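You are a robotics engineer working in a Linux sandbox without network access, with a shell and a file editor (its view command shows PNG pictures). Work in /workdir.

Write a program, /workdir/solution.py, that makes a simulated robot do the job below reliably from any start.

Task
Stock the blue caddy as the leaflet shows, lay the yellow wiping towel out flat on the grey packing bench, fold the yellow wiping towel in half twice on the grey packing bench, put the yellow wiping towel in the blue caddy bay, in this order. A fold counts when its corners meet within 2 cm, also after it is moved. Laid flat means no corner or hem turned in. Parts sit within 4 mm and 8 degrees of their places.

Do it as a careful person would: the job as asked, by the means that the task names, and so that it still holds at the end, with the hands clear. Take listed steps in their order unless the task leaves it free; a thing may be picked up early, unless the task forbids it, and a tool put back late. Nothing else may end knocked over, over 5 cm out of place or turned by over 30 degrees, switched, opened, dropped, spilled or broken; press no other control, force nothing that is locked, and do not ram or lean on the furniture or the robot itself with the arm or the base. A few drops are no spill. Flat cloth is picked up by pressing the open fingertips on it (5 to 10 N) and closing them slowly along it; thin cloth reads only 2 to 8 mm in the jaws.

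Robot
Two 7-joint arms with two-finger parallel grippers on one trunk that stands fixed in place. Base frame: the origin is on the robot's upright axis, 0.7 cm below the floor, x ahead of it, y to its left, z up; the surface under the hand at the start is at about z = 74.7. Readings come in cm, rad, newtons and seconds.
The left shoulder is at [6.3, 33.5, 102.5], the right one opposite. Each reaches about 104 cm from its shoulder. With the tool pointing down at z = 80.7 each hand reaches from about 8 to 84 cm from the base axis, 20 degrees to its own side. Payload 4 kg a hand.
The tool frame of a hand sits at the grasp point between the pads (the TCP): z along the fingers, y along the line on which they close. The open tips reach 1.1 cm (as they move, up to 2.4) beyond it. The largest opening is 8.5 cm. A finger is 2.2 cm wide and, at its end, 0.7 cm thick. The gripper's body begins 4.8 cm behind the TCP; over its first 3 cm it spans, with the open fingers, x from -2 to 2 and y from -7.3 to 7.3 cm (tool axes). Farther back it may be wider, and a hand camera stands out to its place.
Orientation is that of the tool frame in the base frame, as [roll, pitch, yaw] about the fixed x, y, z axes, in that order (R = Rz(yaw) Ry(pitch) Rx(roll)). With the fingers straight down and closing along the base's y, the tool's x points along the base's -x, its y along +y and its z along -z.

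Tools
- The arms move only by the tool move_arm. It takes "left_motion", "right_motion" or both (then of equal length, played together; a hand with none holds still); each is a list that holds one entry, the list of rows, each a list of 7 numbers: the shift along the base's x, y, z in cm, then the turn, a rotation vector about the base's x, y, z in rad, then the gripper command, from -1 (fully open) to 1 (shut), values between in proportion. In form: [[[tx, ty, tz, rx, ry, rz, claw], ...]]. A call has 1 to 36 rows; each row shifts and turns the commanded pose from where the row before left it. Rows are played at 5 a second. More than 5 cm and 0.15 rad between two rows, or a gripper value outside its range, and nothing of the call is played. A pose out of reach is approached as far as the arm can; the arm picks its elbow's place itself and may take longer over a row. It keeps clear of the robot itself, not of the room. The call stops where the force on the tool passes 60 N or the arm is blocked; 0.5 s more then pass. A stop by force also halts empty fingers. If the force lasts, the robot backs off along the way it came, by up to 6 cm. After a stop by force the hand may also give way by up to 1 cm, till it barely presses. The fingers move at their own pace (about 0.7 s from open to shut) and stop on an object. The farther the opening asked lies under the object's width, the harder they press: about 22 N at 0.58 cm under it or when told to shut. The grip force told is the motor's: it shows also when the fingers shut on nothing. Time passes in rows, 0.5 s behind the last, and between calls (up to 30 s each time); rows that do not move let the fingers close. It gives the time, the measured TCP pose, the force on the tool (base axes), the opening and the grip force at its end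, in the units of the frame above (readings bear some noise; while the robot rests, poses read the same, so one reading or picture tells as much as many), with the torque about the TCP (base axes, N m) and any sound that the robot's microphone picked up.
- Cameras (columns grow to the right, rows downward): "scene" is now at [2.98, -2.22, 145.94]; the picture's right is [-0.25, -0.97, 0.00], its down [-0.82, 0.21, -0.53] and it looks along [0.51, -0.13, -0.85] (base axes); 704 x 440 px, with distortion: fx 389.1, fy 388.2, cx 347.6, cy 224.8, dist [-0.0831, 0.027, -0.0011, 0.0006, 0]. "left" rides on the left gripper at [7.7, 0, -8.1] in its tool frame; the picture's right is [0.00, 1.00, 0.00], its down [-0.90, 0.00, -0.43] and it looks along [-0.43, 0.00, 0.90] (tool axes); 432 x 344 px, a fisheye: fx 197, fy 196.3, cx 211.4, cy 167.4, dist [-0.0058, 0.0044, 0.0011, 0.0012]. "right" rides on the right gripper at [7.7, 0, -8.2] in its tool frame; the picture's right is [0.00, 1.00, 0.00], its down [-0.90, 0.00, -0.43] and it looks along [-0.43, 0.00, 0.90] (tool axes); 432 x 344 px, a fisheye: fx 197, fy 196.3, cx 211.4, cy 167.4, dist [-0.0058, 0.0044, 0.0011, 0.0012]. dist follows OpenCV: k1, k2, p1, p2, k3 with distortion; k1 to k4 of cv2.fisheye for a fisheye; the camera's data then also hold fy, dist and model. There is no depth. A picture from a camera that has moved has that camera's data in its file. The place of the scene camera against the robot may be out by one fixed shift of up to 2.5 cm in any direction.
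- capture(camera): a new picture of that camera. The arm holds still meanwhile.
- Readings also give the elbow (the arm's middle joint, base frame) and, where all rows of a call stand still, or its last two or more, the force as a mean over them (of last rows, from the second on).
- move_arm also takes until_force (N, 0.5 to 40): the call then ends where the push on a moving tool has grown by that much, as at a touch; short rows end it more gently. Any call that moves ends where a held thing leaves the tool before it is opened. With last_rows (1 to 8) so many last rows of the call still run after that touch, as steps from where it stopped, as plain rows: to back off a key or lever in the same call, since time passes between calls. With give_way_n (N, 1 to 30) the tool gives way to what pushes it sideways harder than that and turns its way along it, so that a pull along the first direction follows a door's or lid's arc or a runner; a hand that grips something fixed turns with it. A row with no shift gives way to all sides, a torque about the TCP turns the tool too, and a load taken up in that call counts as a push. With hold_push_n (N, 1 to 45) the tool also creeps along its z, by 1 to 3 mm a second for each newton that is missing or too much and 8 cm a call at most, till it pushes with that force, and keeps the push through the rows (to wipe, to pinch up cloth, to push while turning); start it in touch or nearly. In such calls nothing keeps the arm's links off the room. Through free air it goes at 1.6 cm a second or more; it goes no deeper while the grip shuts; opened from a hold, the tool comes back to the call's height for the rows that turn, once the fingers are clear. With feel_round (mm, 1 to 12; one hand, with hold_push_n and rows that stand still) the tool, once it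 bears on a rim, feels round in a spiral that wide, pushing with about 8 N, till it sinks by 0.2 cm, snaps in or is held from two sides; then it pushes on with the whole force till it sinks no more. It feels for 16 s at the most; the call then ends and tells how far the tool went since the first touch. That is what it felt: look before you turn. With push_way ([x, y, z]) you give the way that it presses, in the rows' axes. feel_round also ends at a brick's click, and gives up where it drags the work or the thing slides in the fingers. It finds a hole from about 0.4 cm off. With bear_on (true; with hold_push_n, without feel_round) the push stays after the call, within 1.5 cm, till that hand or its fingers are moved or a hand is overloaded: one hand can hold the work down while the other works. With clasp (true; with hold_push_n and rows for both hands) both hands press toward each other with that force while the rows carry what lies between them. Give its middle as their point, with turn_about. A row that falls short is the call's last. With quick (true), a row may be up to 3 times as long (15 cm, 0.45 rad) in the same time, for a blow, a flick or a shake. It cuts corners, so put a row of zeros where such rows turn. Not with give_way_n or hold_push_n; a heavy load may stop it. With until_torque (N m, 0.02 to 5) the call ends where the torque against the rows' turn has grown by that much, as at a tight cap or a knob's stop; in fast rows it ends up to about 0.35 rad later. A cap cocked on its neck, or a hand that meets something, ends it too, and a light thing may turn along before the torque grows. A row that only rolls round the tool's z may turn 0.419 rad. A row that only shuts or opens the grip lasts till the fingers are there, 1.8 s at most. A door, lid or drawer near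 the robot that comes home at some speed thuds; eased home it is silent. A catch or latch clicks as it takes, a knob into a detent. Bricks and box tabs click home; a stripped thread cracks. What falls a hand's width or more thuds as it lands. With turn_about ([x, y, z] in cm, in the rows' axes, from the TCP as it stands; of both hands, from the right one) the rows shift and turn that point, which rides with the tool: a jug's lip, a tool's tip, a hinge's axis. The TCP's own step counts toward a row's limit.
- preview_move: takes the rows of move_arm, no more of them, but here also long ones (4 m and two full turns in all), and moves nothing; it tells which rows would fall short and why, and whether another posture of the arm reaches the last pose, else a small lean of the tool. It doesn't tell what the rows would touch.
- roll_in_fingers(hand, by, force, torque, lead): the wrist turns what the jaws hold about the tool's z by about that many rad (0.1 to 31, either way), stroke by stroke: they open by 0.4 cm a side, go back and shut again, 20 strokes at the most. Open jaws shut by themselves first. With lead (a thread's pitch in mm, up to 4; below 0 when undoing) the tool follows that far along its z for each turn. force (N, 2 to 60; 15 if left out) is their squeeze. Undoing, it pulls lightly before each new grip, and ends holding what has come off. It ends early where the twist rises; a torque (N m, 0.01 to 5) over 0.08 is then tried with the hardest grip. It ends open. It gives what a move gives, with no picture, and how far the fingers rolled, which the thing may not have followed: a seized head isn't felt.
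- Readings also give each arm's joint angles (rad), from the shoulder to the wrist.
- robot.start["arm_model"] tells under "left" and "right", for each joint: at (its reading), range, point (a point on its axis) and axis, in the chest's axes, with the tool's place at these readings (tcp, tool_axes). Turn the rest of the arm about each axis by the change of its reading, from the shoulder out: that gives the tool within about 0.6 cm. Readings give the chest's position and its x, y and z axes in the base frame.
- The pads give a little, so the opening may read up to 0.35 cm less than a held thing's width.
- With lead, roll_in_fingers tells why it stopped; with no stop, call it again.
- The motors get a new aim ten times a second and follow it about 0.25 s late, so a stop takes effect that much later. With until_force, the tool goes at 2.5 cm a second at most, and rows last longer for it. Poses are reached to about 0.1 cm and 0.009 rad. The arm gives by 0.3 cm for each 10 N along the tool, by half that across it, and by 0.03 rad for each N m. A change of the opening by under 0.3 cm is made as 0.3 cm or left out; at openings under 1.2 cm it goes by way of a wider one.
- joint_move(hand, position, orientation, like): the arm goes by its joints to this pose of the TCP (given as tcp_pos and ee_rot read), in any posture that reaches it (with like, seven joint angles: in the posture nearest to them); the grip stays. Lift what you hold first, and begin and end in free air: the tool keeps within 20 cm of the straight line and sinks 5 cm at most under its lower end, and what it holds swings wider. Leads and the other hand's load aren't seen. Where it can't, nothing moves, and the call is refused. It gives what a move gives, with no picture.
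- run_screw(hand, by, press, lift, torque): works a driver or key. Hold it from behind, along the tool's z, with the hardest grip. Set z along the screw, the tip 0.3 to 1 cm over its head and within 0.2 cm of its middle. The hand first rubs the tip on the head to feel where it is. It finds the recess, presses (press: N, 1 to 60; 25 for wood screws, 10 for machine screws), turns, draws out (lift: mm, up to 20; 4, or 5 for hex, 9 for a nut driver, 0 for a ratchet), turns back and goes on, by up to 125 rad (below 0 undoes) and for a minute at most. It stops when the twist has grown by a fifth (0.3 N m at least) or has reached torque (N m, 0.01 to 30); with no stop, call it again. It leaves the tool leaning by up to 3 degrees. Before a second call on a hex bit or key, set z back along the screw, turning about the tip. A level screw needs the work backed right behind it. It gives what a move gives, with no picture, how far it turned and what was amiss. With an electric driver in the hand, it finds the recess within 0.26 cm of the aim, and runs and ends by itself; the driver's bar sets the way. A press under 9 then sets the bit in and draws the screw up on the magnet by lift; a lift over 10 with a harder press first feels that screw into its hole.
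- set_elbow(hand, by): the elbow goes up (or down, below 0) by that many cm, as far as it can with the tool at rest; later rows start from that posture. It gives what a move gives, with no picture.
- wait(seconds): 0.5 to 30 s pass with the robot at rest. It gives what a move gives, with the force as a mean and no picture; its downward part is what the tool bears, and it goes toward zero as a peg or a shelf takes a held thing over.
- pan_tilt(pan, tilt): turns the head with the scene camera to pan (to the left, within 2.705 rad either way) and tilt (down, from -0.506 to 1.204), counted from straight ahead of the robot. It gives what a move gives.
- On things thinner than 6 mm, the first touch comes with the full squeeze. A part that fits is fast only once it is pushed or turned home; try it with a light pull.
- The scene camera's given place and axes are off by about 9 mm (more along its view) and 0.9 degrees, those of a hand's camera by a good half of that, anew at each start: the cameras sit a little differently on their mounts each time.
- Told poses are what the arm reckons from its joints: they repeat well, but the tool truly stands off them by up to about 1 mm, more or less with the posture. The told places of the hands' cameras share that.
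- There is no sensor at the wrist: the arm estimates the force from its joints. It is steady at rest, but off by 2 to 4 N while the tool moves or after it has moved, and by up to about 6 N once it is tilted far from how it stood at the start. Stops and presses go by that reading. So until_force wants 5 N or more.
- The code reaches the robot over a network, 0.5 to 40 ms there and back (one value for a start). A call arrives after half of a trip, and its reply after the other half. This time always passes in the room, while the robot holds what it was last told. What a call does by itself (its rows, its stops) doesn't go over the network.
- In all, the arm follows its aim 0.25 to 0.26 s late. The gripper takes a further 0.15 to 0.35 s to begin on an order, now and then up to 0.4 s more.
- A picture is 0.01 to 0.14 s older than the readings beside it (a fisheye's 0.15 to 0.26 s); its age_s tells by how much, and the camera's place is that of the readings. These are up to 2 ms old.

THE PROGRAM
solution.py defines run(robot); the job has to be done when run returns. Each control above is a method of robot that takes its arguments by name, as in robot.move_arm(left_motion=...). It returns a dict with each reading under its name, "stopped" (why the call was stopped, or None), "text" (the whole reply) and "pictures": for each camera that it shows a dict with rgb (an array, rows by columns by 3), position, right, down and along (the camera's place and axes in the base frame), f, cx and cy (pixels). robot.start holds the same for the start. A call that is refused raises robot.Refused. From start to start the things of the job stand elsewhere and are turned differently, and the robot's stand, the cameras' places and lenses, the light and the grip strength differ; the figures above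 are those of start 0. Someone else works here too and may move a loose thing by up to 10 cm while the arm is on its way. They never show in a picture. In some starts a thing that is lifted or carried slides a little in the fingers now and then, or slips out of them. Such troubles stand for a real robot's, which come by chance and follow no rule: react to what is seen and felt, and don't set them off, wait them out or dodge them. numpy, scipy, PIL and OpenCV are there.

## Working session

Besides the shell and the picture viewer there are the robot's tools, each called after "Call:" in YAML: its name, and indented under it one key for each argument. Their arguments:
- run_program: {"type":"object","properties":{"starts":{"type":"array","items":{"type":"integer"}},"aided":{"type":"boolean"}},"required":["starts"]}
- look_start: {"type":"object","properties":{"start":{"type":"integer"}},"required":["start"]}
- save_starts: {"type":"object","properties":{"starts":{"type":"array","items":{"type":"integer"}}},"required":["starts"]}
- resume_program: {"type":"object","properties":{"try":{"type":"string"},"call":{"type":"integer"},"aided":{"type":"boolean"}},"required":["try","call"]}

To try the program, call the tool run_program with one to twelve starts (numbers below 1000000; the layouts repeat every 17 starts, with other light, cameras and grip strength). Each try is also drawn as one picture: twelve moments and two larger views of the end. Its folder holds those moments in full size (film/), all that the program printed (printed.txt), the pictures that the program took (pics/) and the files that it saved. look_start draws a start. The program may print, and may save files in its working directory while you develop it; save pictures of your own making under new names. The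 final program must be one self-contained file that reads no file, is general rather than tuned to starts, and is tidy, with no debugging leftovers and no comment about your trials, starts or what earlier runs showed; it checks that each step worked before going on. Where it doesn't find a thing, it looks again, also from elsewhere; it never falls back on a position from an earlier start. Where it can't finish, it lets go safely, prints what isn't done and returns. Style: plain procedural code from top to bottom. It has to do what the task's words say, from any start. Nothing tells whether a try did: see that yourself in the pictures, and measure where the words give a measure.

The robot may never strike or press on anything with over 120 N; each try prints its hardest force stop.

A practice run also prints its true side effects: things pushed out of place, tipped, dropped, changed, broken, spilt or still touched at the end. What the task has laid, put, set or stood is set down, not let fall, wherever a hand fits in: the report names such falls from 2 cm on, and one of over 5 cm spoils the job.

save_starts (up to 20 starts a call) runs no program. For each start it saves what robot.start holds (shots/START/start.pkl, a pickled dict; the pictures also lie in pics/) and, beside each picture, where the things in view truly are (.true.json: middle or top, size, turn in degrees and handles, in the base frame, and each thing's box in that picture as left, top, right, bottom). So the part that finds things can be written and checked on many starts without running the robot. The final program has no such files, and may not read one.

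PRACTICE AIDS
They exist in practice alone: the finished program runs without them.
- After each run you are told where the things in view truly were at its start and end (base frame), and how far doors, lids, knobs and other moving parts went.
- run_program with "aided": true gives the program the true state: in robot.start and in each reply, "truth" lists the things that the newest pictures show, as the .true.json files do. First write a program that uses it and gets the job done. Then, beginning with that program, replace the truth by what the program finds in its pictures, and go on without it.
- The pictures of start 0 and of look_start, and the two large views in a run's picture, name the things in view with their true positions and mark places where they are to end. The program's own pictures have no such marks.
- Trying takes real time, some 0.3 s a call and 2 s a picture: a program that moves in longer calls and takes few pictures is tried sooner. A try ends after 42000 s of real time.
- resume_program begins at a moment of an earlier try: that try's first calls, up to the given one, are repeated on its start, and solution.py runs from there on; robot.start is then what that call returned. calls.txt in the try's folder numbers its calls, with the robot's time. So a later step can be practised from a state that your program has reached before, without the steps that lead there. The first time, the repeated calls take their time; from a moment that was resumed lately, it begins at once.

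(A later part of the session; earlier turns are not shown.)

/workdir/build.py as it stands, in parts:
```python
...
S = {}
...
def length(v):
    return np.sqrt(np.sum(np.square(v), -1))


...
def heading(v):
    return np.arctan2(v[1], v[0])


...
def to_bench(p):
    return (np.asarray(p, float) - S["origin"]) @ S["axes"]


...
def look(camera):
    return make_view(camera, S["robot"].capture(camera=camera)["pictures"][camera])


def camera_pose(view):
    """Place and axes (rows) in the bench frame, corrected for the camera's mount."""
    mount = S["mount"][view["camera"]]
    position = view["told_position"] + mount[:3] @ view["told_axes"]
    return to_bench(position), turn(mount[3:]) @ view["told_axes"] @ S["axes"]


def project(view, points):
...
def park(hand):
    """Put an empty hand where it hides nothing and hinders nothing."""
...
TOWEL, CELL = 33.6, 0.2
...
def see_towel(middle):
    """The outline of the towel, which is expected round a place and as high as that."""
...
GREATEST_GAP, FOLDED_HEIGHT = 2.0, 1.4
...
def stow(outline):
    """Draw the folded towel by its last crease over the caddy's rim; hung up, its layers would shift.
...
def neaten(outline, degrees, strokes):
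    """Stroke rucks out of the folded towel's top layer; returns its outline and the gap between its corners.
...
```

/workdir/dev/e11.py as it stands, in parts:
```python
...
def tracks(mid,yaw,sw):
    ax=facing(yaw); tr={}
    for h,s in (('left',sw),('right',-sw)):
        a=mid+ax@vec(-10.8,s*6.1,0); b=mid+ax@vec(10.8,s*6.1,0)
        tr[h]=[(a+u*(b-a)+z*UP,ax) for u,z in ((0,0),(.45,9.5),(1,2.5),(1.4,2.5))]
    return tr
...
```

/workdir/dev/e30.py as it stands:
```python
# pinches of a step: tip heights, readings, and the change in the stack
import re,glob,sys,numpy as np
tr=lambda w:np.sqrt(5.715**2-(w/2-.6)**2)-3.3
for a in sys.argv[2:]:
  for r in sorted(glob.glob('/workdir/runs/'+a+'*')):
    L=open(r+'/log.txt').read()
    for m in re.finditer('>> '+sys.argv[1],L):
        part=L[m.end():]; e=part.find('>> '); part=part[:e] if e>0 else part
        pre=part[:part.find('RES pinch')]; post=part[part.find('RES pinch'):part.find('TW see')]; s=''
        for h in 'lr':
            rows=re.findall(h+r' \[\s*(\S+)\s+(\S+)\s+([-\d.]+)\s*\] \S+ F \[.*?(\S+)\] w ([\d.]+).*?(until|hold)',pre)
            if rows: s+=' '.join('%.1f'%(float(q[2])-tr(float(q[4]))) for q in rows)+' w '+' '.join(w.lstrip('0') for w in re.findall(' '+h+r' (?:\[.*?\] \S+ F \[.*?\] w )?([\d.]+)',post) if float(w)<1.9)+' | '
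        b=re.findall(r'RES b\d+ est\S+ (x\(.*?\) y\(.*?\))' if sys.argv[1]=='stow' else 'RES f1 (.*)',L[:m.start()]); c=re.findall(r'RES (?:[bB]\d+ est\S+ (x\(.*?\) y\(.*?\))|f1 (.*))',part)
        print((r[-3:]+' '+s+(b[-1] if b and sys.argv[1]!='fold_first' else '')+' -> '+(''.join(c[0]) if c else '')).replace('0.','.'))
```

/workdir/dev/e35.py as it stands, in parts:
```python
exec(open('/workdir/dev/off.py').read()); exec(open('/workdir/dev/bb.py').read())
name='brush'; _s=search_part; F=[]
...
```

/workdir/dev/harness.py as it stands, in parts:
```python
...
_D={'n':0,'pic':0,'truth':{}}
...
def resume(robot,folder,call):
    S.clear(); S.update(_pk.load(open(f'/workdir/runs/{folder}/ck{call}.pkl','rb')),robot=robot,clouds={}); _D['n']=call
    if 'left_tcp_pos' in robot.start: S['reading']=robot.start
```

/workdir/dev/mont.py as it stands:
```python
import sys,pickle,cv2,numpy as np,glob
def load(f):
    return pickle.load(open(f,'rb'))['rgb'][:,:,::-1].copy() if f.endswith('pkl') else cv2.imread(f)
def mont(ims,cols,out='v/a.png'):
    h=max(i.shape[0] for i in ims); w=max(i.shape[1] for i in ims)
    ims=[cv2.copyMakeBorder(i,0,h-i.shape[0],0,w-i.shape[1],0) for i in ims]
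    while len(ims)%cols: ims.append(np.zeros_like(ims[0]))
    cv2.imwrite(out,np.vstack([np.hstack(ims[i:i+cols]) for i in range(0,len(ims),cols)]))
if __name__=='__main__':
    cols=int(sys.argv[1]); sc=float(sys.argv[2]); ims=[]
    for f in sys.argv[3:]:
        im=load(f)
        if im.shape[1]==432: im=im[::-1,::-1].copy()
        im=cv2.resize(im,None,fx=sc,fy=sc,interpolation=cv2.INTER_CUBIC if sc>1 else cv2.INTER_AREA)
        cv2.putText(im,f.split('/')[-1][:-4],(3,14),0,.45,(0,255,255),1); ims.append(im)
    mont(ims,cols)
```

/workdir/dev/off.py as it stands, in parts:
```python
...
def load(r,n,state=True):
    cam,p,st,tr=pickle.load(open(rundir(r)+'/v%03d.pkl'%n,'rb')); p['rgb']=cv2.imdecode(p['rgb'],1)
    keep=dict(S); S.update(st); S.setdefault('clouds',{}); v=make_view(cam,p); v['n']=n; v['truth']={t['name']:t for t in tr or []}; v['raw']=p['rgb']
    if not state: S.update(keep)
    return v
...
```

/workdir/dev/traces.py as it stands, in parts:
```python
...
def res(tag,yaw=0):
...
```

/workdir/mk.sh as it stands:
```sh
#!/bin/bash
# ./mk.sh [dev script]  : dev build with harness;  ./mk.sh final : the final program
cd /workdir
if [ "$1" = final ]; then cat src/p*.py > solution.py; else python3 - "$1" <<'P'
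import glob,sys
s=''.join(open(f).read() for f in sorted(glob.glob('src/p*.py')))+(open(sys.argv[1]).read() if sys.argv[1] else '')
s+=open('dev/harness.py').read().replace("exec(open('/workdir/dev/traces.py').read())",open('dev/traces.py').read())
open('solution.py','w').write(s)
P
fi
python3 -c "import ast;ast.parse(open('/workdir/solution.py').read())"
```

View /workdir/v/a.png

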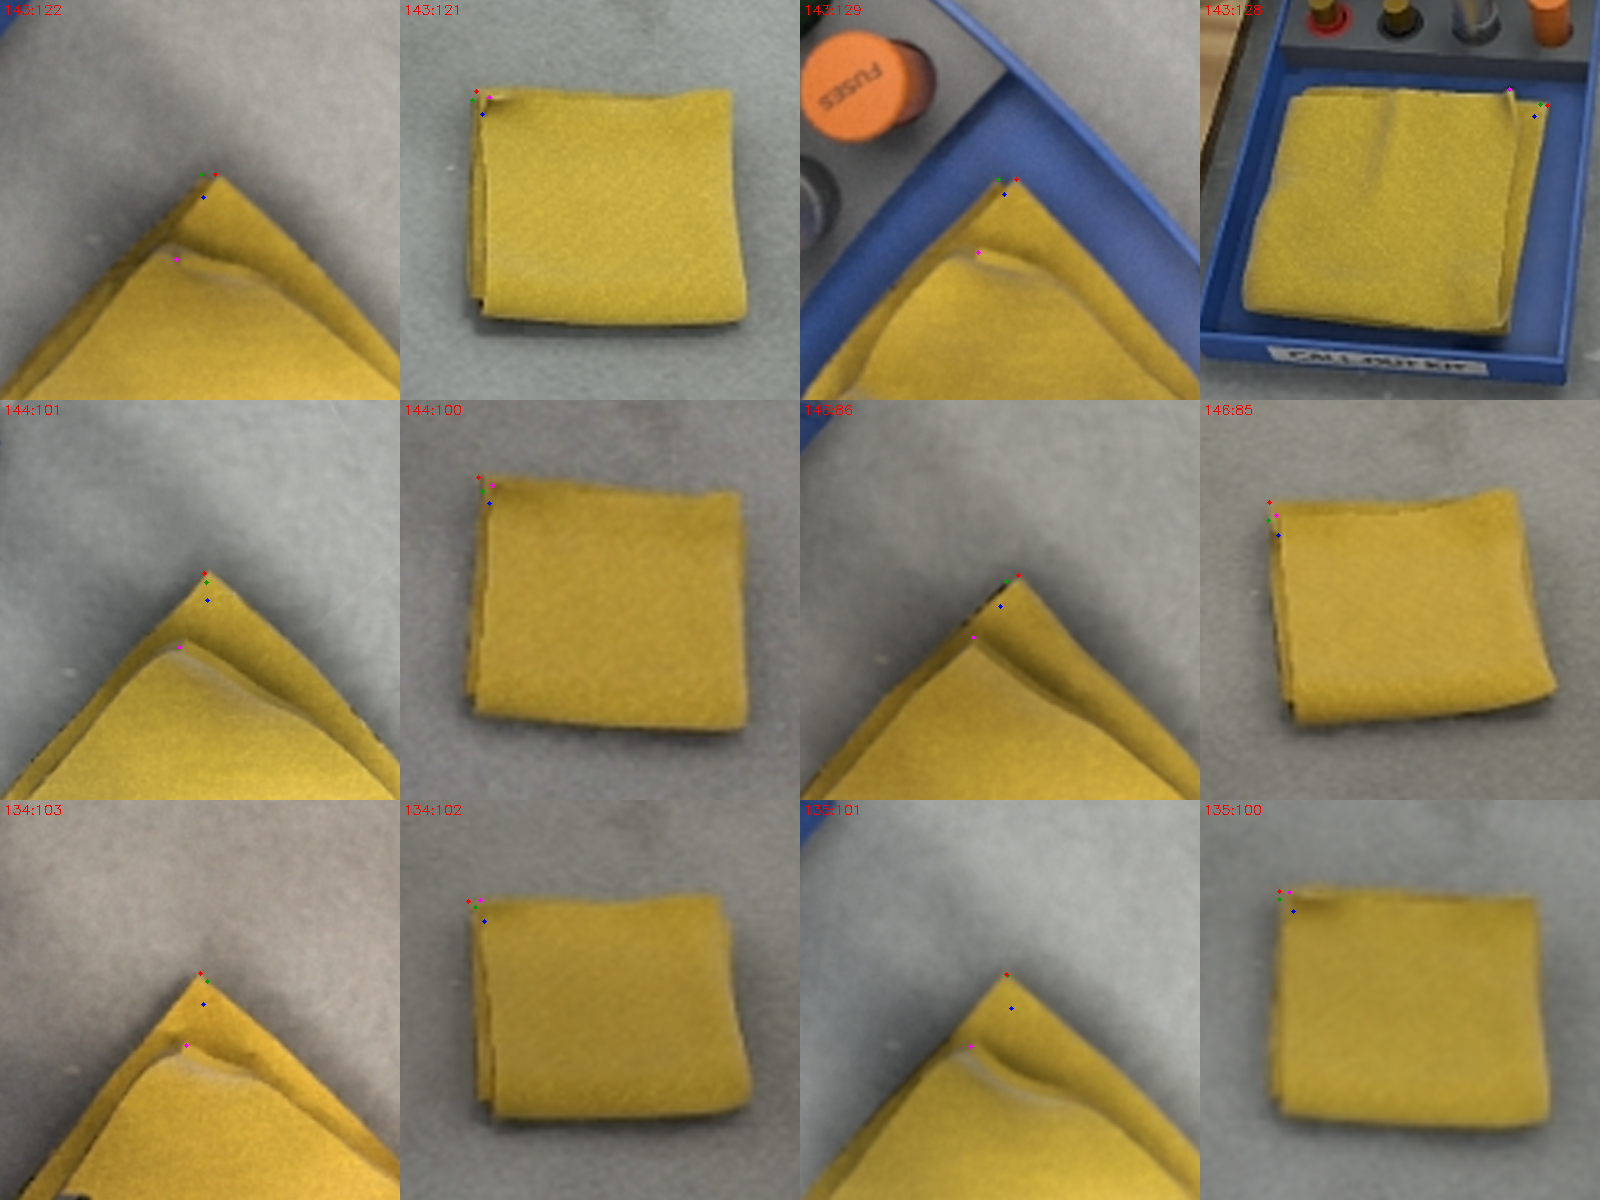

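```bash
cd /workdir && python3 dev/e30.py stow 063 060; grep -n "CLOSE 9[47]\|>> stow" runs/063_start141/log.txt runs/063_start143/log.txt; sed -n "$(grep -n 'CLOSE 94' runs/063_start141/log.txt | cut -d: -f1),+22p" runs/063_start141/log.txt | cut -c1-130 | grep -v pic; for s in 138 140 141 142 144 146 147 148 150; do echo -n "$s "; grep -A14 ">> stow" runs/063_start$s/log.txt | grep -m1 hold_push | sed 's/.* l //; s/F.*//' | tr '\n' ' '; grep -A20 ">> stow" runs/063_start$s/log.txt | grep -A4 "RES pinch" | tail -4 | sed 's/.* l //; s/F.*\] w/w/; s/q3.*//' | tr '\n' '|'; echo; done
```

```text
138 1.3 1.1 1.2 1.3 1.7 w .88 .81 .81 .75 | x(.8 1.2 -.3) y(.3 .2 -.3) -> x(-.1 -.1 -2.5) y(.2 .3 .8)
140 1.4 1.2 1.2 1.3 1.4 w 1.02 .90 .80 .77 | x(.3 .8 -.8) y(.6 .8 .5) -> x(.4 .7 -.8) y(.5 .3 -.3)
141 1.4 1.1 1.2 1.2 1.4 w 1.15 .89 .79 .79 | x(.4 .9 -.7) y(1.0 1.2 1.1) -> x(.1 .6 -2.7) y(1.1 1.1 1.5)
142 1.2 1.1 1.1 1.1 1.2 w .95 .84 .76 .76 | x(.5 1.1 -.5) y(.5 .7 .7) -> x(.3 .8 -.9) y(.5 .5 .3)
143 1.5 1.2 1.2 1.2 1.3 w .88 .76 .72 .72 | x(.7 1.1 -1.4) y(.7 .5 -.3) -> x(.4 .8 -1.7) y(.6 .2 -.4)
144 1.2 1.0 1.1 1.1 1.1 w 1.01 .87 .81 .76 | x(.6 .6 -.5) y(.8 1.0 .4) -> x(.5 .7 -.7) y(.6 .4 .0)
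145 1.4 1.1 1.1 1.2 1.3 w .81 .72 .68 .60 | x(.6 .8 -.2) y(.8 .5 -.1) -> x(.5 .8 -1.1) y(.5 .2 -.7)
146 1.4 1.1 1.1 1.2 1.3 w .68 .64 .60 .52 | x(.3 .9 -.5) y(.9 1.5 .7) -> x(-.1 .2 -2.0) y(1.0 1.7 1.2)
147 1.3 1.0 1.1 1.2 1.5 w .92 .87 .84 .81 | x(.4 1.1 -.5) y(.6 .9 .3) -> x(-.1 .2 -2.1) y(.6 .8 1.5)
148 1.4 1.2 1.2 1.3 1.4 w 1.08 .92 .84 .84 | x(.6 1.4 -.1) y(.6 1.3 .7) -> x(-.1 .6 -1.4) y(.4 .9 1.0)
150 1.3 1.1 1.1 1.2 1.2 w .89 .79 .76 .72 | x(.3 .8 -.7) y(.9 .7 .5) -> x(.3 .8 -1.0) y(.8 .4 .3)
116 1.4 1.2 1.3 1.5 1.4 w .80 .76 .68 .68 | x(.4 1.0 -.3) y(.7 .4 -.6) -> x(.3 .7 -.7) y(.7 .3 -.1)
117 1.4 1.1 1.1 1.3 1.5 w .87 .69 .63 .57 | x(.1 .2 -1.0) y(.4 .5 .3) -> 
117 1.3 1.2 1.2 1.3 1.4 w .81 .69 .60 .57 | x(.3 .1 -1.0) y(.5 .7 -.0) -> x(.4 -2.0 -4.5) y(.8 1.3 1.5)
118 1.3 1.0 1.1 1.1 1.1 w .56 .41 .41 .41 | x(.4 1.1 -.7) y(.5 .3 -.1) -> x(.1 .3 -3.3) y(.7 .8 .9)
119 1.3 1.0 1.1 1.4 1.3 w .87 .81 .75 .72 | x(.3 .3 -.5) y(.6 .8 .5) -> x(.0 .3 -1.2) y(.7 .7 .5)
121 1.4 1.1 1.2 1.4 1.4 w .88 .79 .76 .72 | x(.2 .4 -.6) y(.6 .7 -.3) -> x(.3 .8 -.7) y(.5 .4 -.1)
122 1.4 1.2 1.2 1.3 1.3 w .97 .90 .82 .74 | x(.5 1.1 -.5) y(.4 -.2 -.5) -> x(.4 1.0 -.9) y(.6 .0 -.2)
123 1.4 1.1 1.1 1.1 1.2 w .89 .81 .78 .70 | x(.3 .5 -.9) y(.7 1.3 .7) -> x(.3 .5 -1.2) y(.7 1.2 .6)
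125 1.2 1.0 1.1 1.1 1.1 w .91 .84 .77 .73 | x(.4 .8 -.4) y(.5 .6 -.1) -> x(.3 .9 -.9) y(.5 .4 .0)
126 1.3 1.0 1.2 1.2 1.2 w .83 .80 .77 .72 | x(.4 .3 -.9) y(.2 1.1 -.2) -> x(.3 .4 -1.3) y(.2 .7 .1)
127 1.3 1.0 1.1 1.2 1.2 w .93 .81 .78 .71 | x(.6 .7 -.4) y(.5 .6 -.1) -> x(.6 .8 -.7) y(.3 -.1 -.7)
runs/063_start141/log.txt:552:CLOSE 94
runs/063_start141/log.txt:576:CLOSE 97
runs/063_start141/log.txt:917:>> stow at call 669
runs/063_start143/log.txt:656:>> stow at call 453
CLOSE 94
RES b94 est1.9 x(0.0 1.0 -0.7) y(1.0 1.1 0.9) z(2.0) GAP 1.7
= plan_pinch -> {left:R(90,-0,0)} [0.1s]
#390 move_ t871 l [ 14.86 -23.69 21.01] R(-130,-1,7) F [-2 0 1] w 1.27 q3 0.61 ey -8.02 
#391 joint t874 l [ 10.7 -23.9 16.48] R(-78,2,2) F [-1 0 0] w 1.27 q3 1.11 ey -14.14 
#392 move_ t876 l [ 6.95 -24.77 6.82] R(-77,0,0) F [-1 1 0] w 1.27 q3 1.10 ey -18.41 
#393 move_ t880 l [ 6.92 -24.77 3.99] R(-77,0,0) F [-3 0 4] w 1.27 q3 1.07 ey -18.67 {until_force:6}
#394 move_ t883 l [ 7.68 -24.67 3.65] R(-77,0,-0) F [-6 0 6] w 3.12 q3 1.07 ey -18.17 {hold_push_n:8}
#395 move_ t885 l [ 8.57 -24.47 3.43] R(-77,0,-0) F [-3 -1 8] w 4.84 q3 1.06 ey -17.46 {hold_push_n:8}
#396 move_ t887 l [ 9.4 -24.2 3.09] R(-77,-0,-0) F [-4 0 7] w 6.53 q3 1.06 ey -16.94 {hold_push_n:8}
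#397 move_ t890 l [ 10.16 -24.04 2.59] R(-77,0,-0) F [-3 0 6] w 8.23 q3 1.05 ey -16.50 {hold_push_n:8}
#398 move_ t891 l [ 10.16 -24.04 2.6 ] R(-77,0,-0) F [-4 0 6] w 8.23 q3 1.05 ey -16.50 
#399 move_ t894 l [ 10.23 -23.91 5.84] R(-77,-0,-0) F [-1 -1 -1] w 8.04 q3 1.05 ey -15.88 
#400 move_ t896 l [ 10.14 -23.9 19.43] R(-78,2,2) F [-3 0 0] w 8.04 q3 1.09 ey -13.42 
#401 joint t900 l [ -2.54 -26.95 25.03] R(-190,-15,0) F [-2 0 -1] w 8.04 q3 0.02 ey -3.72 
#403 move_ t903 l [-6.08 10.09 29.98] R(-210,-0,-0) F [-2 -1 0] w 8.04 q3 -0.00 ey 13.00 
TW see 96 (17.5 -20.8 0.4) (17.5 -19.7 0.7) (18.4 -19.7 1.3) (15.8 -18.1 1.6) open 0.28 top 3.8 GAP 3.2
QUAD 285.44 (1.0 -22.0) (2.8 -37.4) (20.0 -36.5) (18.2 -18.6)
#405 move_ t905 l [-6.07 10.05 29.98] R(-210,0,-0) F [-2 -1 0] w 8.52 q3 -0.00 ey 13.00 
#406 move_ t908 l [ 15.19 -22.25 11.07] R(-127,-1,7) F [-1 2 0] w 8.52 q3 0.28 ey -7.21 
138 [ 1. -28.8 3.26] R(-267,0,-1)  [-13.11 -22.72 4.18] R(37,-1,0) w 0.81 |[-5.75 0.16 5.88] R(-0,0,35) w 0.81 |[-5.58 7.14 4.67] R(-0,0,1) w 0.75 |[-5.7 6.85 8. ] R(-0,-0,0) w 3.43 |
140 [ 1.15 -28.88 3.34] R(90,-0,-0)  [-12.51 -22.46 4.1 ] R(37,0,0) w 0.90 |[-5.52 0.24 5.85] R(0,0,35) w 0.80 |[-5.38 7.24 4.6 ] R(1,0,1) w 0.77 |[-5.38 6.96 8.01] R(0,1,-0) w 3.36 |
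141 [ 1.79 -28.56 3.3 ] R(-268,0,-0)  [-12.55 -22.74 4.09] R(38,0,0) w 0.89 |[-5.39 0.21 5.77] R(0,0,35) w 0.79 |[-5.35 7.22 4.54] R(0,0,1) w 0.79 |[-5.45 6.92 7.91] R(0,-0,0) w 3.40 |
142 [ 1.04 -28.51 3.24] R(90,-0,-1)  [-11.43 -21.81 4.29] R(31,0,-0) w 0.84 |[-5.55 0.99 5.83] R(1,1,34) w 0.76 |[-5.55 6.99 4.74] R(0,0,0) w 0.76 |[-5.57 6.86 8.19] R(0,0,0) w 3.44 |
144 [ 1.35 -29.3 3.18] R(-265,-1,-1)  [-11.66 -21.92 4.24] R(32,0,-0) w 0.87 |[-5.58 0.95 5.75] R(0,0,34) w 0.81 |[-5.51 6.98 4.69] R(0,1,1) w 0.76 |[-5.59 6.8 8.16] R(0,0,0) w 3.44 |
146 [ 2.63 -28.53 3.31] R(-269,-0,-1)  [-12.75 -22.32 4.06] R(37,0,0) w 0.64 |[-5.42 0.59 5.75] R(-0,0,34) w 0.60 |[-5.51 7.51 4.62] R(0,0,1) w 0.52 |[-5.47 7.28 7.82] R(-0,0,0) w 3.40 |
147 [ 1.44 -28.49 3.21] R(-268,-0,-0)  [-13. -22.87 4.02] R(38,-0,0) w 0.87 |[-5.75 -0.01 5.65] R(0,0,35) w 0.84 |[-5.51 6.99 4.6 ] R(0,0,1) w 0.81 |[-5.77 6.82 7.77] R(0,-0,0) w 3.39 |
148 [ 3.6 -29.04 3.34] R(-262,-0,-0)  [-12.65 -22.7 4.17] R(39,-0,0) w 0.92 |[-5.46 0.21 5.92] R(1,1,34) w 0.84 |[-5.35 7.2 4.71] R(1,0,1) w 0.84 |[-5.42 6.96 8.04] R(0,0,-0) w 3.44 |
150 [ 1.37 -28.87 3.27] R(-267,-0,-1)  [-12.56 -22.66 4.13] R(38,-0,-0) w 0.79 |[-5.52 0.12 5.89] R(0,0,35) w 0.76 |[-5.52 7.13 4.56] R(0,0,1) w 0.72 |[-5.47 6.95 7.99] R(0,0,0) w 3.40 |
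```

```bash
cd /workdir && grep -h ">> stow\|>> fold_second" runs/063_start1{38,41,43,44,46,47,48}/log.txt | tr '\n' ';'; cat > dev/d21.py <<'E'
def order():
    look('scene'); c=to_bench(_D['truth']['yellow wiping towel']['own_corners']); _D['order']=list(np.argsort(c[:,2]))
def dev_run(robot):
    resume(robot,'063_start143',453); order()
    outline=see_towel(S["site"] + [TOWEL / 4, 0, FOLDED_HEIGHT])
    neaten(outline,0,((-1,.5),(-1,.58),(-1,.66)))
E
./mk.sh dev/d21.py
```

```text
>> fold_second at call 363;>> stow at call 388;>> fold_second at call 364;>> fold_second at call 625;>> stow at call 669;>> fold_second at call 428;>> stow at call 453;>> fold_second at call 358;>> fold_second at call 595;>> stow at call 620;>> fold_second at call 302;>> fold_second at call 540;>> fold_second at call 827;>> stow at call 852;>> fold_second at call 398;>> stow at call 423;>> fold_second at call 333;>> stow at call 377;
```

Call:
resume_program:
  try: "063_start143"
  call: 453
  aided: true

```text
start 143: the program ran to its end; ended at 1097 s after 66 calls; force stops 0; side effects: none; picture: runs/064_start143/film.png
truly, at the start (base frame, cm): soda wash bottle middle [60.0, 38.9, 80.9], turned -93.0 degrees; top-up water bottle middle [59.6, 31.3, 81.9], turned -93.0 degrees; terminal grease tub middle [76.1, 28.0, 77.4], turned -142.0 degrees; bulb hydrometer middle [52.5, 40.4, 82.4], turned -109.0 degrees; spare fuse tube middle [30.1, 39.0, 78.0], turned 70.0 degrees; plus post adapter middle [48.0, 44.7, 77.1], turned 176.0 degrees; minus post adapter middle [37.6, 44.8, 77.1], turned 48.0 degrees; terminal brush middle [35.6, 32.7, 79.5], turned -93.0 degrees; yellow wiping towel middle [46.1, -11.7, 76.6], its own corners [[44.2, -15.4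, 75.0], [36.1, -9.9, 75.0], [43.2, -2.9, 76.9], [54.5, -24.0, 75.0]], 30% lying open; grey packing bench top [64.5, -23.9, 74.7], turned -93.0 degrees; blue caddy bay top [41.7, 14.6, 75.2], turned -93.0 degrees; supplies stand middle [47.8, 35.8, 75.6], turned -93.0 degrees; blue call-out caddy middle [47.1, 14.3, 76.5], turned -93.0 degrees; blue work t-shirt middle [44.9, -44.1, 78.8], its own corners (two of the hem, then the upper outer ends) [[50.0, -30.8, 74.9], [46.7, -44.3, 74.8], [37.8, -35.1, 74.9], [53.1, -37.6, 74.8]], the middle of its top edge [43.3, -58.0, 75.6], 13% lying open
truly, at the end (base frame, cm): soda wash bottle middle [60.1, 11.0, 80.9], turned -94.0 degrees; top-up water bottle middle [60.7, 21.1, 81.9], turned -93.0 degrees; terminal grease tub middle [60.0, 5.6, 77.9], turned -147.0 degrees; bulb hydrometer middle [60.4, 15.8, 82.4], turned -109.0 degrees; spare fuse tube middle [54.4, 6.1, 78.5], turned 70.0 degrees; plus post adapter middle [55.1, 21.6, 77.6], turned -179.0 degrees; minus post adapter middle [54.9, 16.5, 77.6], turned -12.0 degrees; terminal brush middle [54.5, 11.2, 79.5], turned -93.0 degrees; yellow wiping towel middle [54.1, -14.6, 75.8], its own corners [[62.2, -7.8, 75.0], [62.9, -7.0, 75.5], [63.6, -7.4, 76.0], [61.6, -7.2, 77.6]], 28% lying open; grey packing bench top [64.5, -23.9, 74.7], turned -93.0 degrees; blue caddy bay top [41.7, 14.6, 75.2], turned -93.0 degrees; blue work t-shirt middle [44.9, -44.1, 78.8], its own corners (two of the hem, then the upper outer ends) [[50.0, -30.8, 74.8], [46.7, -44.3, 74.8], [37.8, -35.1, 74.9], [53.1, -37.6, 74.8]], the middle of its top edge [43.3, -58.0, 75.6], 13% lying open; blue call-out caddy middle [47.1, 14.3, 76.5], turned -93.0 degrees
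```

```bash
cd /workdir; r=$(ls -d runs/* | tail -1); echo $r; grep "^RES\|hold_push\|!!" $r/log.txt | cut -c1-100
```

```text
runs/064_start143
RES b4 est2.6 x(0.7 1.1 -1.4) y(0.7 0.5 -0.3) z(3.8) GAP 2.6
#467 move_ t986 l [ 8.68 -24.34 3.63] R(-80,0,-0) F [-1 1 7] w 3.08 q3 1.08 ey -17.93 {hold_push_n:8
#468 move_ t989 l [ 9.64 -24.17 3.46] R(-80,0,-0) F [-2 0 7] w 4.64 q3 1.07 ey -17.37 {hold_push_n:8
#469 move_ t991 l [ 10.59 -23.92 3.14] R(-80,0,-0) F [-2 -1 9] w 6.48 q3 1.07 ey -16.92 {hold_push_n
#470 move_ t994 l [ 11.4 -23.67 2.68] R(-80,0,-0) F [-2 -1 6] w 8.12 q3 1.06 ey -16.57 {hold_push_n:
RES b7 est1.5 x(0.7 1.2 -0.5) y(0.7 0.5 0.2) z(3.4) GAP 1.7
#486 move_ t1028 l [ 10.49 -24.22 3.64] R(-79,0,-0) F [-1 0 7] w 3.04 q3 1.07 ey -17.02 {hold_push_n
#487 move_ t1030 l [ 11.46 -24.17 3.43] R(-79,0,-0) F [-2 -1 8] w 4.68 q3 1.06 ey -16.46 {hold_push_
#488 move_ t1033 l [ 12.37 -23.84 3.16] R(-79,0,-0) F [ 2 -1 8] w 6.44 q3 1.06 ey -15.89 {hold_push_
#489 move_ t1035 l [ 13.17 -23.62 2.56] R(-79,0,-0) F [-1 0 5] w 8.04 q3 1.05 ey -15.54 {hold_push_n
RES b10 est1.7 x(0.8 1.4 -0.4) y(0.7 0.5 0.4) z(3.0) GAP 1.8
#505 move_ t1069 l [ 12.41 -24.06 3.67] R(-77,0,-0) F [-2 -1 8] w 3.00 q3 1.06 ey -15.80 {hold_push_
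#506 move_ t1072 l [ 13.28 -23.82 3.49] R(-77,0,-0) F [ 0 -1 7] w 4.76 q3 1.05 ey -15.25 {hold_push_
#507 move_ t1075 l [ 14.14 -23.5 3.06] R(-77,0,-0) F [-1 -1 7] w 6.36 q3 1.05 ey -14.81 {hold_push_n
#508 move_ t1077 l [ 14.91 -23.32 2.5 ] R(-77,-0,-0) F [-1 0 6] w 8.12 q3 1.04 ey -14.05 {hold_push_
RES b13 est2.0 x(0.7 1.4 -0.6) y(0.8 0.5 0.6) z(3.0) GAP 2.0
```

```bash
cd /workdir && cat > dev/d22.py <<'E'
def order():
    look('scene'); c=to_bench(_D['truth']['yellow wiping towel']['own_corners']); _D['order']=list(np.argsort(c[:,2]))
def dev_run(robot):
    global carry
    resume(robot,'063_start138',388); order(); real=carry
    outline=S['towel']; res('s0')
    def carry(tracks,first,step):
        T=tracks['left']; look('left'); look('scene'); res('pinched%d'%_D['pic'],np.degrees(heading(T[0][1][:,0])))
        for a,b in ((1,3),(3,8),(8,9),(9,10),(10,11),(11,12),(12,14)):
            real(tracks,a,b,step); look('scene'); res('c%d p%d'%(b,_D['pic']),np.degrees(heading(T[b-1][1][:,0])))
    stow(outline); look('scene'); res('end',-90); park('left'); look('scene')
E
./mk.sh dev/d22.py
```

```text
(no output)
```

Call:
resume_program:
  try: "063_start138"
  call: 388
  aided: true

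```text
start 138: the program ran to its end; ended at 917 s after 38 calls; force stops 0; side effects: none; picture: runs/065_start138/film.png
truly, at the start (base frame, cm): soda wash bottle middle [63.8, 44.8, 81.1], turned -100.0 degrees; top-up water bottle middle [83.6, 45.8, 81.6], turned -147.0 degrees; terminal grease tub middle [56.0, 52.6, 78.1], turned -88.0 degrees; bulb hydrometer middle [82.7, 53.9, 82.1], turned -138.0 degrees; spare fuse tube middle [34.0, 48.8, 78.2], turned 151.0 degrees; plus post adapter middle [48.2, 44.7, 77.8], turned -88.0 degrees; minus post adapter middle [33.1, 55.6, 77.3], turned 107.0 degrees; terminal brush middle [40.2, 44.5, 79.7], turned -88.0 degrees; yellow wiping towel middle [54.6, 1.2, 76.8], its own corners [[53.0, -2.7, 75.2], [44.5, 2.1, 75.2], [50.9, 9.7, 77.1], [64.0, -10.4, 75.2]], 30% lying open; grey packing bench top [73.9, -9.3, 74.9], turned -88.0 degrees; blue caddy bay top [47.8, 27.0, 75.4], turned -88.0 degrees; supplies stand middle [52.1, 48.6, 75.8], turned -88.0 degrees; blue call-out caddy middle [53.3, 27.2, 76.7], turned -88.0 degrees; blue work t-shirt middle [56.2, -31.2, 79.0], its own corners (two of the hem, then the upper outer ends) [[60.2, -17.5, 75.0], [58.0, -31.2, 75.0], [48.3, -22.9, 75.1], [63.8, -24.0, 75.0]], the middle of its top edge [55.8, -45.2, 75.8], 13% lying open
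truly, at the end (base frame, cm): soda wash bottle middle [66.6, 25.0, 81.1], turned -101.0 degrees; top-up water bottle middle [66.2, 35.1, 82.1], turned 168.0 degrees; terminal grease tub middle [66.6, 19.6, 78.1], turned -99.0 degrees; bulb hydrometer middle [66.3, 29.7, 82.6], turned -138.0 degrees; spare fuse tube middle [61.1, 19.5, 78.7], turned 149.0 degrees; plus post adapter middle [60.7, 34.9, 77.8], turned -88.0 degrees; minus post adapter middle [60.9, 30.0, 77.8], turned 47.0 degrees; terminal brush middle [60.9, 24.6, 79.7], turned -89.0 degrees; yellow wiping towel middle [47.7, 17.4, 78.1], its own corners [[52.0, 37.4, 77.7], [39.2, 13.1, 75.8], [54.5, 15.9, 75.1], [41.6, 13.8, 79.9]], 30% lying open; grey packing bench top [73.9, -9.3, 74.9], turned -88.0 degrees; blue caddy bay top [47.8, 27.0, 75.4], turned -88.0 degrees; supplies stand middle [52.1, 48.6, 75.8], turned -88.0 degrees; blue call-out caddy middle [53.3, 27.2, 76.7], turned -88.0 degrees; blue work t-shirt middle [56.2, -31.2, 79.0], its own corners (two of the hem, then the upper outer ends) [[62.3, -18.3, 75.4], [58.0, -31.2, 75.0], [49.5, -23.4, 75.6], [63.8, -24.0, 75.0]], the middle of its top edge [55.8, -45.2, 75.8], 13% lying open
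```

```bash
cd /workdir; r=$(ls -d runs/* | tail -1); echo $r; grep "^RES\|hold_push\|!!" $r/log.txt | cut -c1-100; cat > dev/fm.py <<'E'
exec(open('/workdir/dev/off.py').read())
r=sys.argv[1]; ims=[]; W=int(os.environ.get('W',400))
for n in sys.argv[2].split(','):
    v=load(r,int(n)); t=v['truth']['yellow wiping towel']; m=to_bench(t['centre']); k=W/(v['f']*30/length(camera_pose(v)[0]-m)); u,w=project(v,m)
    im=cv2.warpAffine(np.ascontiguousarray(v['raw'][:,:,::-1]),np.array([[k,0,W/2-k*u],[0,k,W/2-k*w]]),(W,W),flags=cv2.INTER_CUBIC); cv2.putText(im,n,(3,14),0,.5,(0,0,255),1); ims.append(im)
mont(ims,min(len(ims),5))
E
rm -f v/a.png; W=320 python3 dev/fm.py ${r##*/} 3,4,5,6,7,8,9,10,11,13
```

```text
runs/065_start138
RES s0 x(-3.1 -2.4 -10.4) y(-8.7 19.5 8.3) z(5.7) GAP 28.2
#395 move_ t870 l [ 0.74 -28.81 3.42] R(-267,0,-0) F [ 0 -2 8] w 4.45 q3 -0.02 ey -12.49 {hold_push_
#396 move_ t872 l [ 1.4 -28.75 3.66] R(-267,-0,-0) F [ 0 -1 8] w 2.83 q3 -0.03 ey -12.18 {hold_push_
#397 move_ t875 l [ 2.09 -28.76 3.78] R(-267,-0,0) F [-1 -1 9] w 1.40 q3 -0.03 ey -12.12 {hold_push_
#398 move_ t878 l [ 2.79 -28.7 3.78] R(-267,-0,0) F [-2 -1 8] w 0.31 q3 -0.03 ey -12.02 {hold_push_n
RES pinch l 0.31
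RES pinched4 x(-4.1 -2.9 -5.6) y(-9.2 18.5 5.5) z(6.3) GAP 27.7
RES c3 p5 x(-5.3 -1.3 -5.2) y(-8.4 18.6 4.8) z(6.9) GAP 27.3
RES c8 p6 x(10.7 -15.6 -11.9) y(0.3 9.6 7.1) z(7.3) GAP 27.9
RES c9 p7 x(8.4 -15.6 -13.5) y(-2.5 10.2 6.5) z(11.2) GAP 27.1
RES c10 p8 x(6.0 -15.1 -17.4) y(-2.5 11.9 7.2) z(11.5) GAP 25.6
RES c11 p9 x(5.7 -13.5 -17.4) y(-2.4 12.6 7.6) z(10.9) GAP 25.3
RES c12 p10 x(4.0 -7.8 -17.3) y(-3.5 12.4 7.3) z(8.6) GAP 23.9
!! NOTE 416 right hand out of reach, approached as far as the arm can: row 1
RES c14 p11 x(1.1 -1.6 -19.7) y(-2.4 12.7 7.6) z(7.6) GAP 23.1
!! NOTE 419 right hand out of reach, approached as far as the arm can: row 1
!! NOTE 421 right hand out of reach, approached as far as the arm can: row 1
RES end x(0.6 -1.7 -23.2) y(-2.4 13.0 11.2) z(2.9) GAP 27.5
!! NOTE 424 right hand out of reach, approached as far as the arm can: row 1
```

View /workdir/v/a.png

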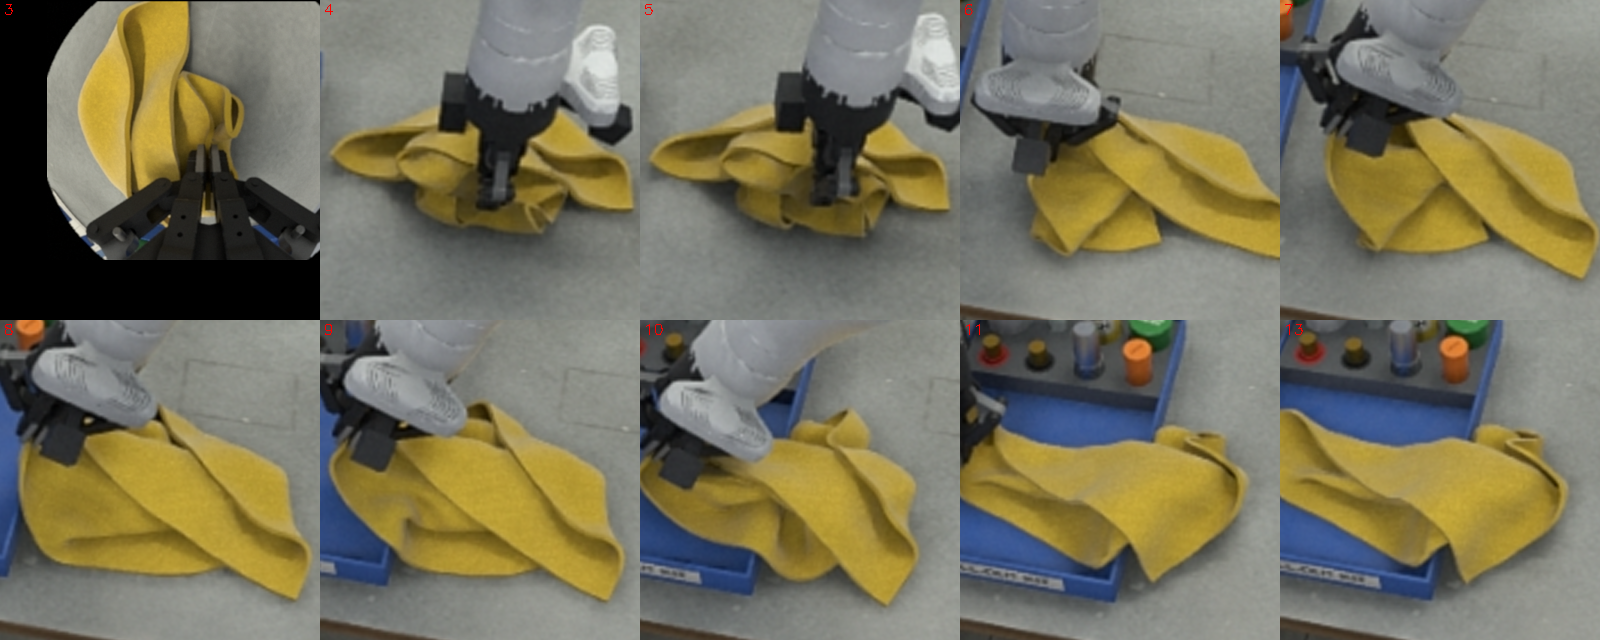

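```bash
cd /workdir; ls; cat mk.sh; wc -l src/*.py
```

```text
build.py
dev
mk.sh
pics
runs
shots
solution.py
src
start0
t.py
t2.py
tab.py
v
#!/bin/bash
# ./mk.sh [dev script]  : dev build with harness;  ./mk.sh final : the final program
cd /workdir
if [ "$1" = final ]; then cat src/p*.py > solution.py; else python3 - "$1" <<'P'
import glob,sys
s=''.join(open(f).read() for f in sorted(glob.glob('src/p*.py')))+(open(sys.argv[1]).read() if sys.argv[1] else '')
s+=open('dev/harness.py').read().replace("exec(open('/workdir/dev/traces.py').read())",open('dev/traces.py').read())
open('solution.py','w').write(s)
P
fi
python3 -c "import ast;ast.parse(open('/workdir/solution.py').read())"
   163 src/p1_head.py
   324 src/p2_arm.py
   186 src/p3_cam.py
   251 src/p4_room.py
   298 src/p5_items.py
   319 src/p6_stock.py
   153 src/p7_towel.py
   238 src/p8a_handle.py
   163 src/p8b_lay.py
   171 src/p8c_fold.py
    44 src/p9_run.py
  2310 total
```

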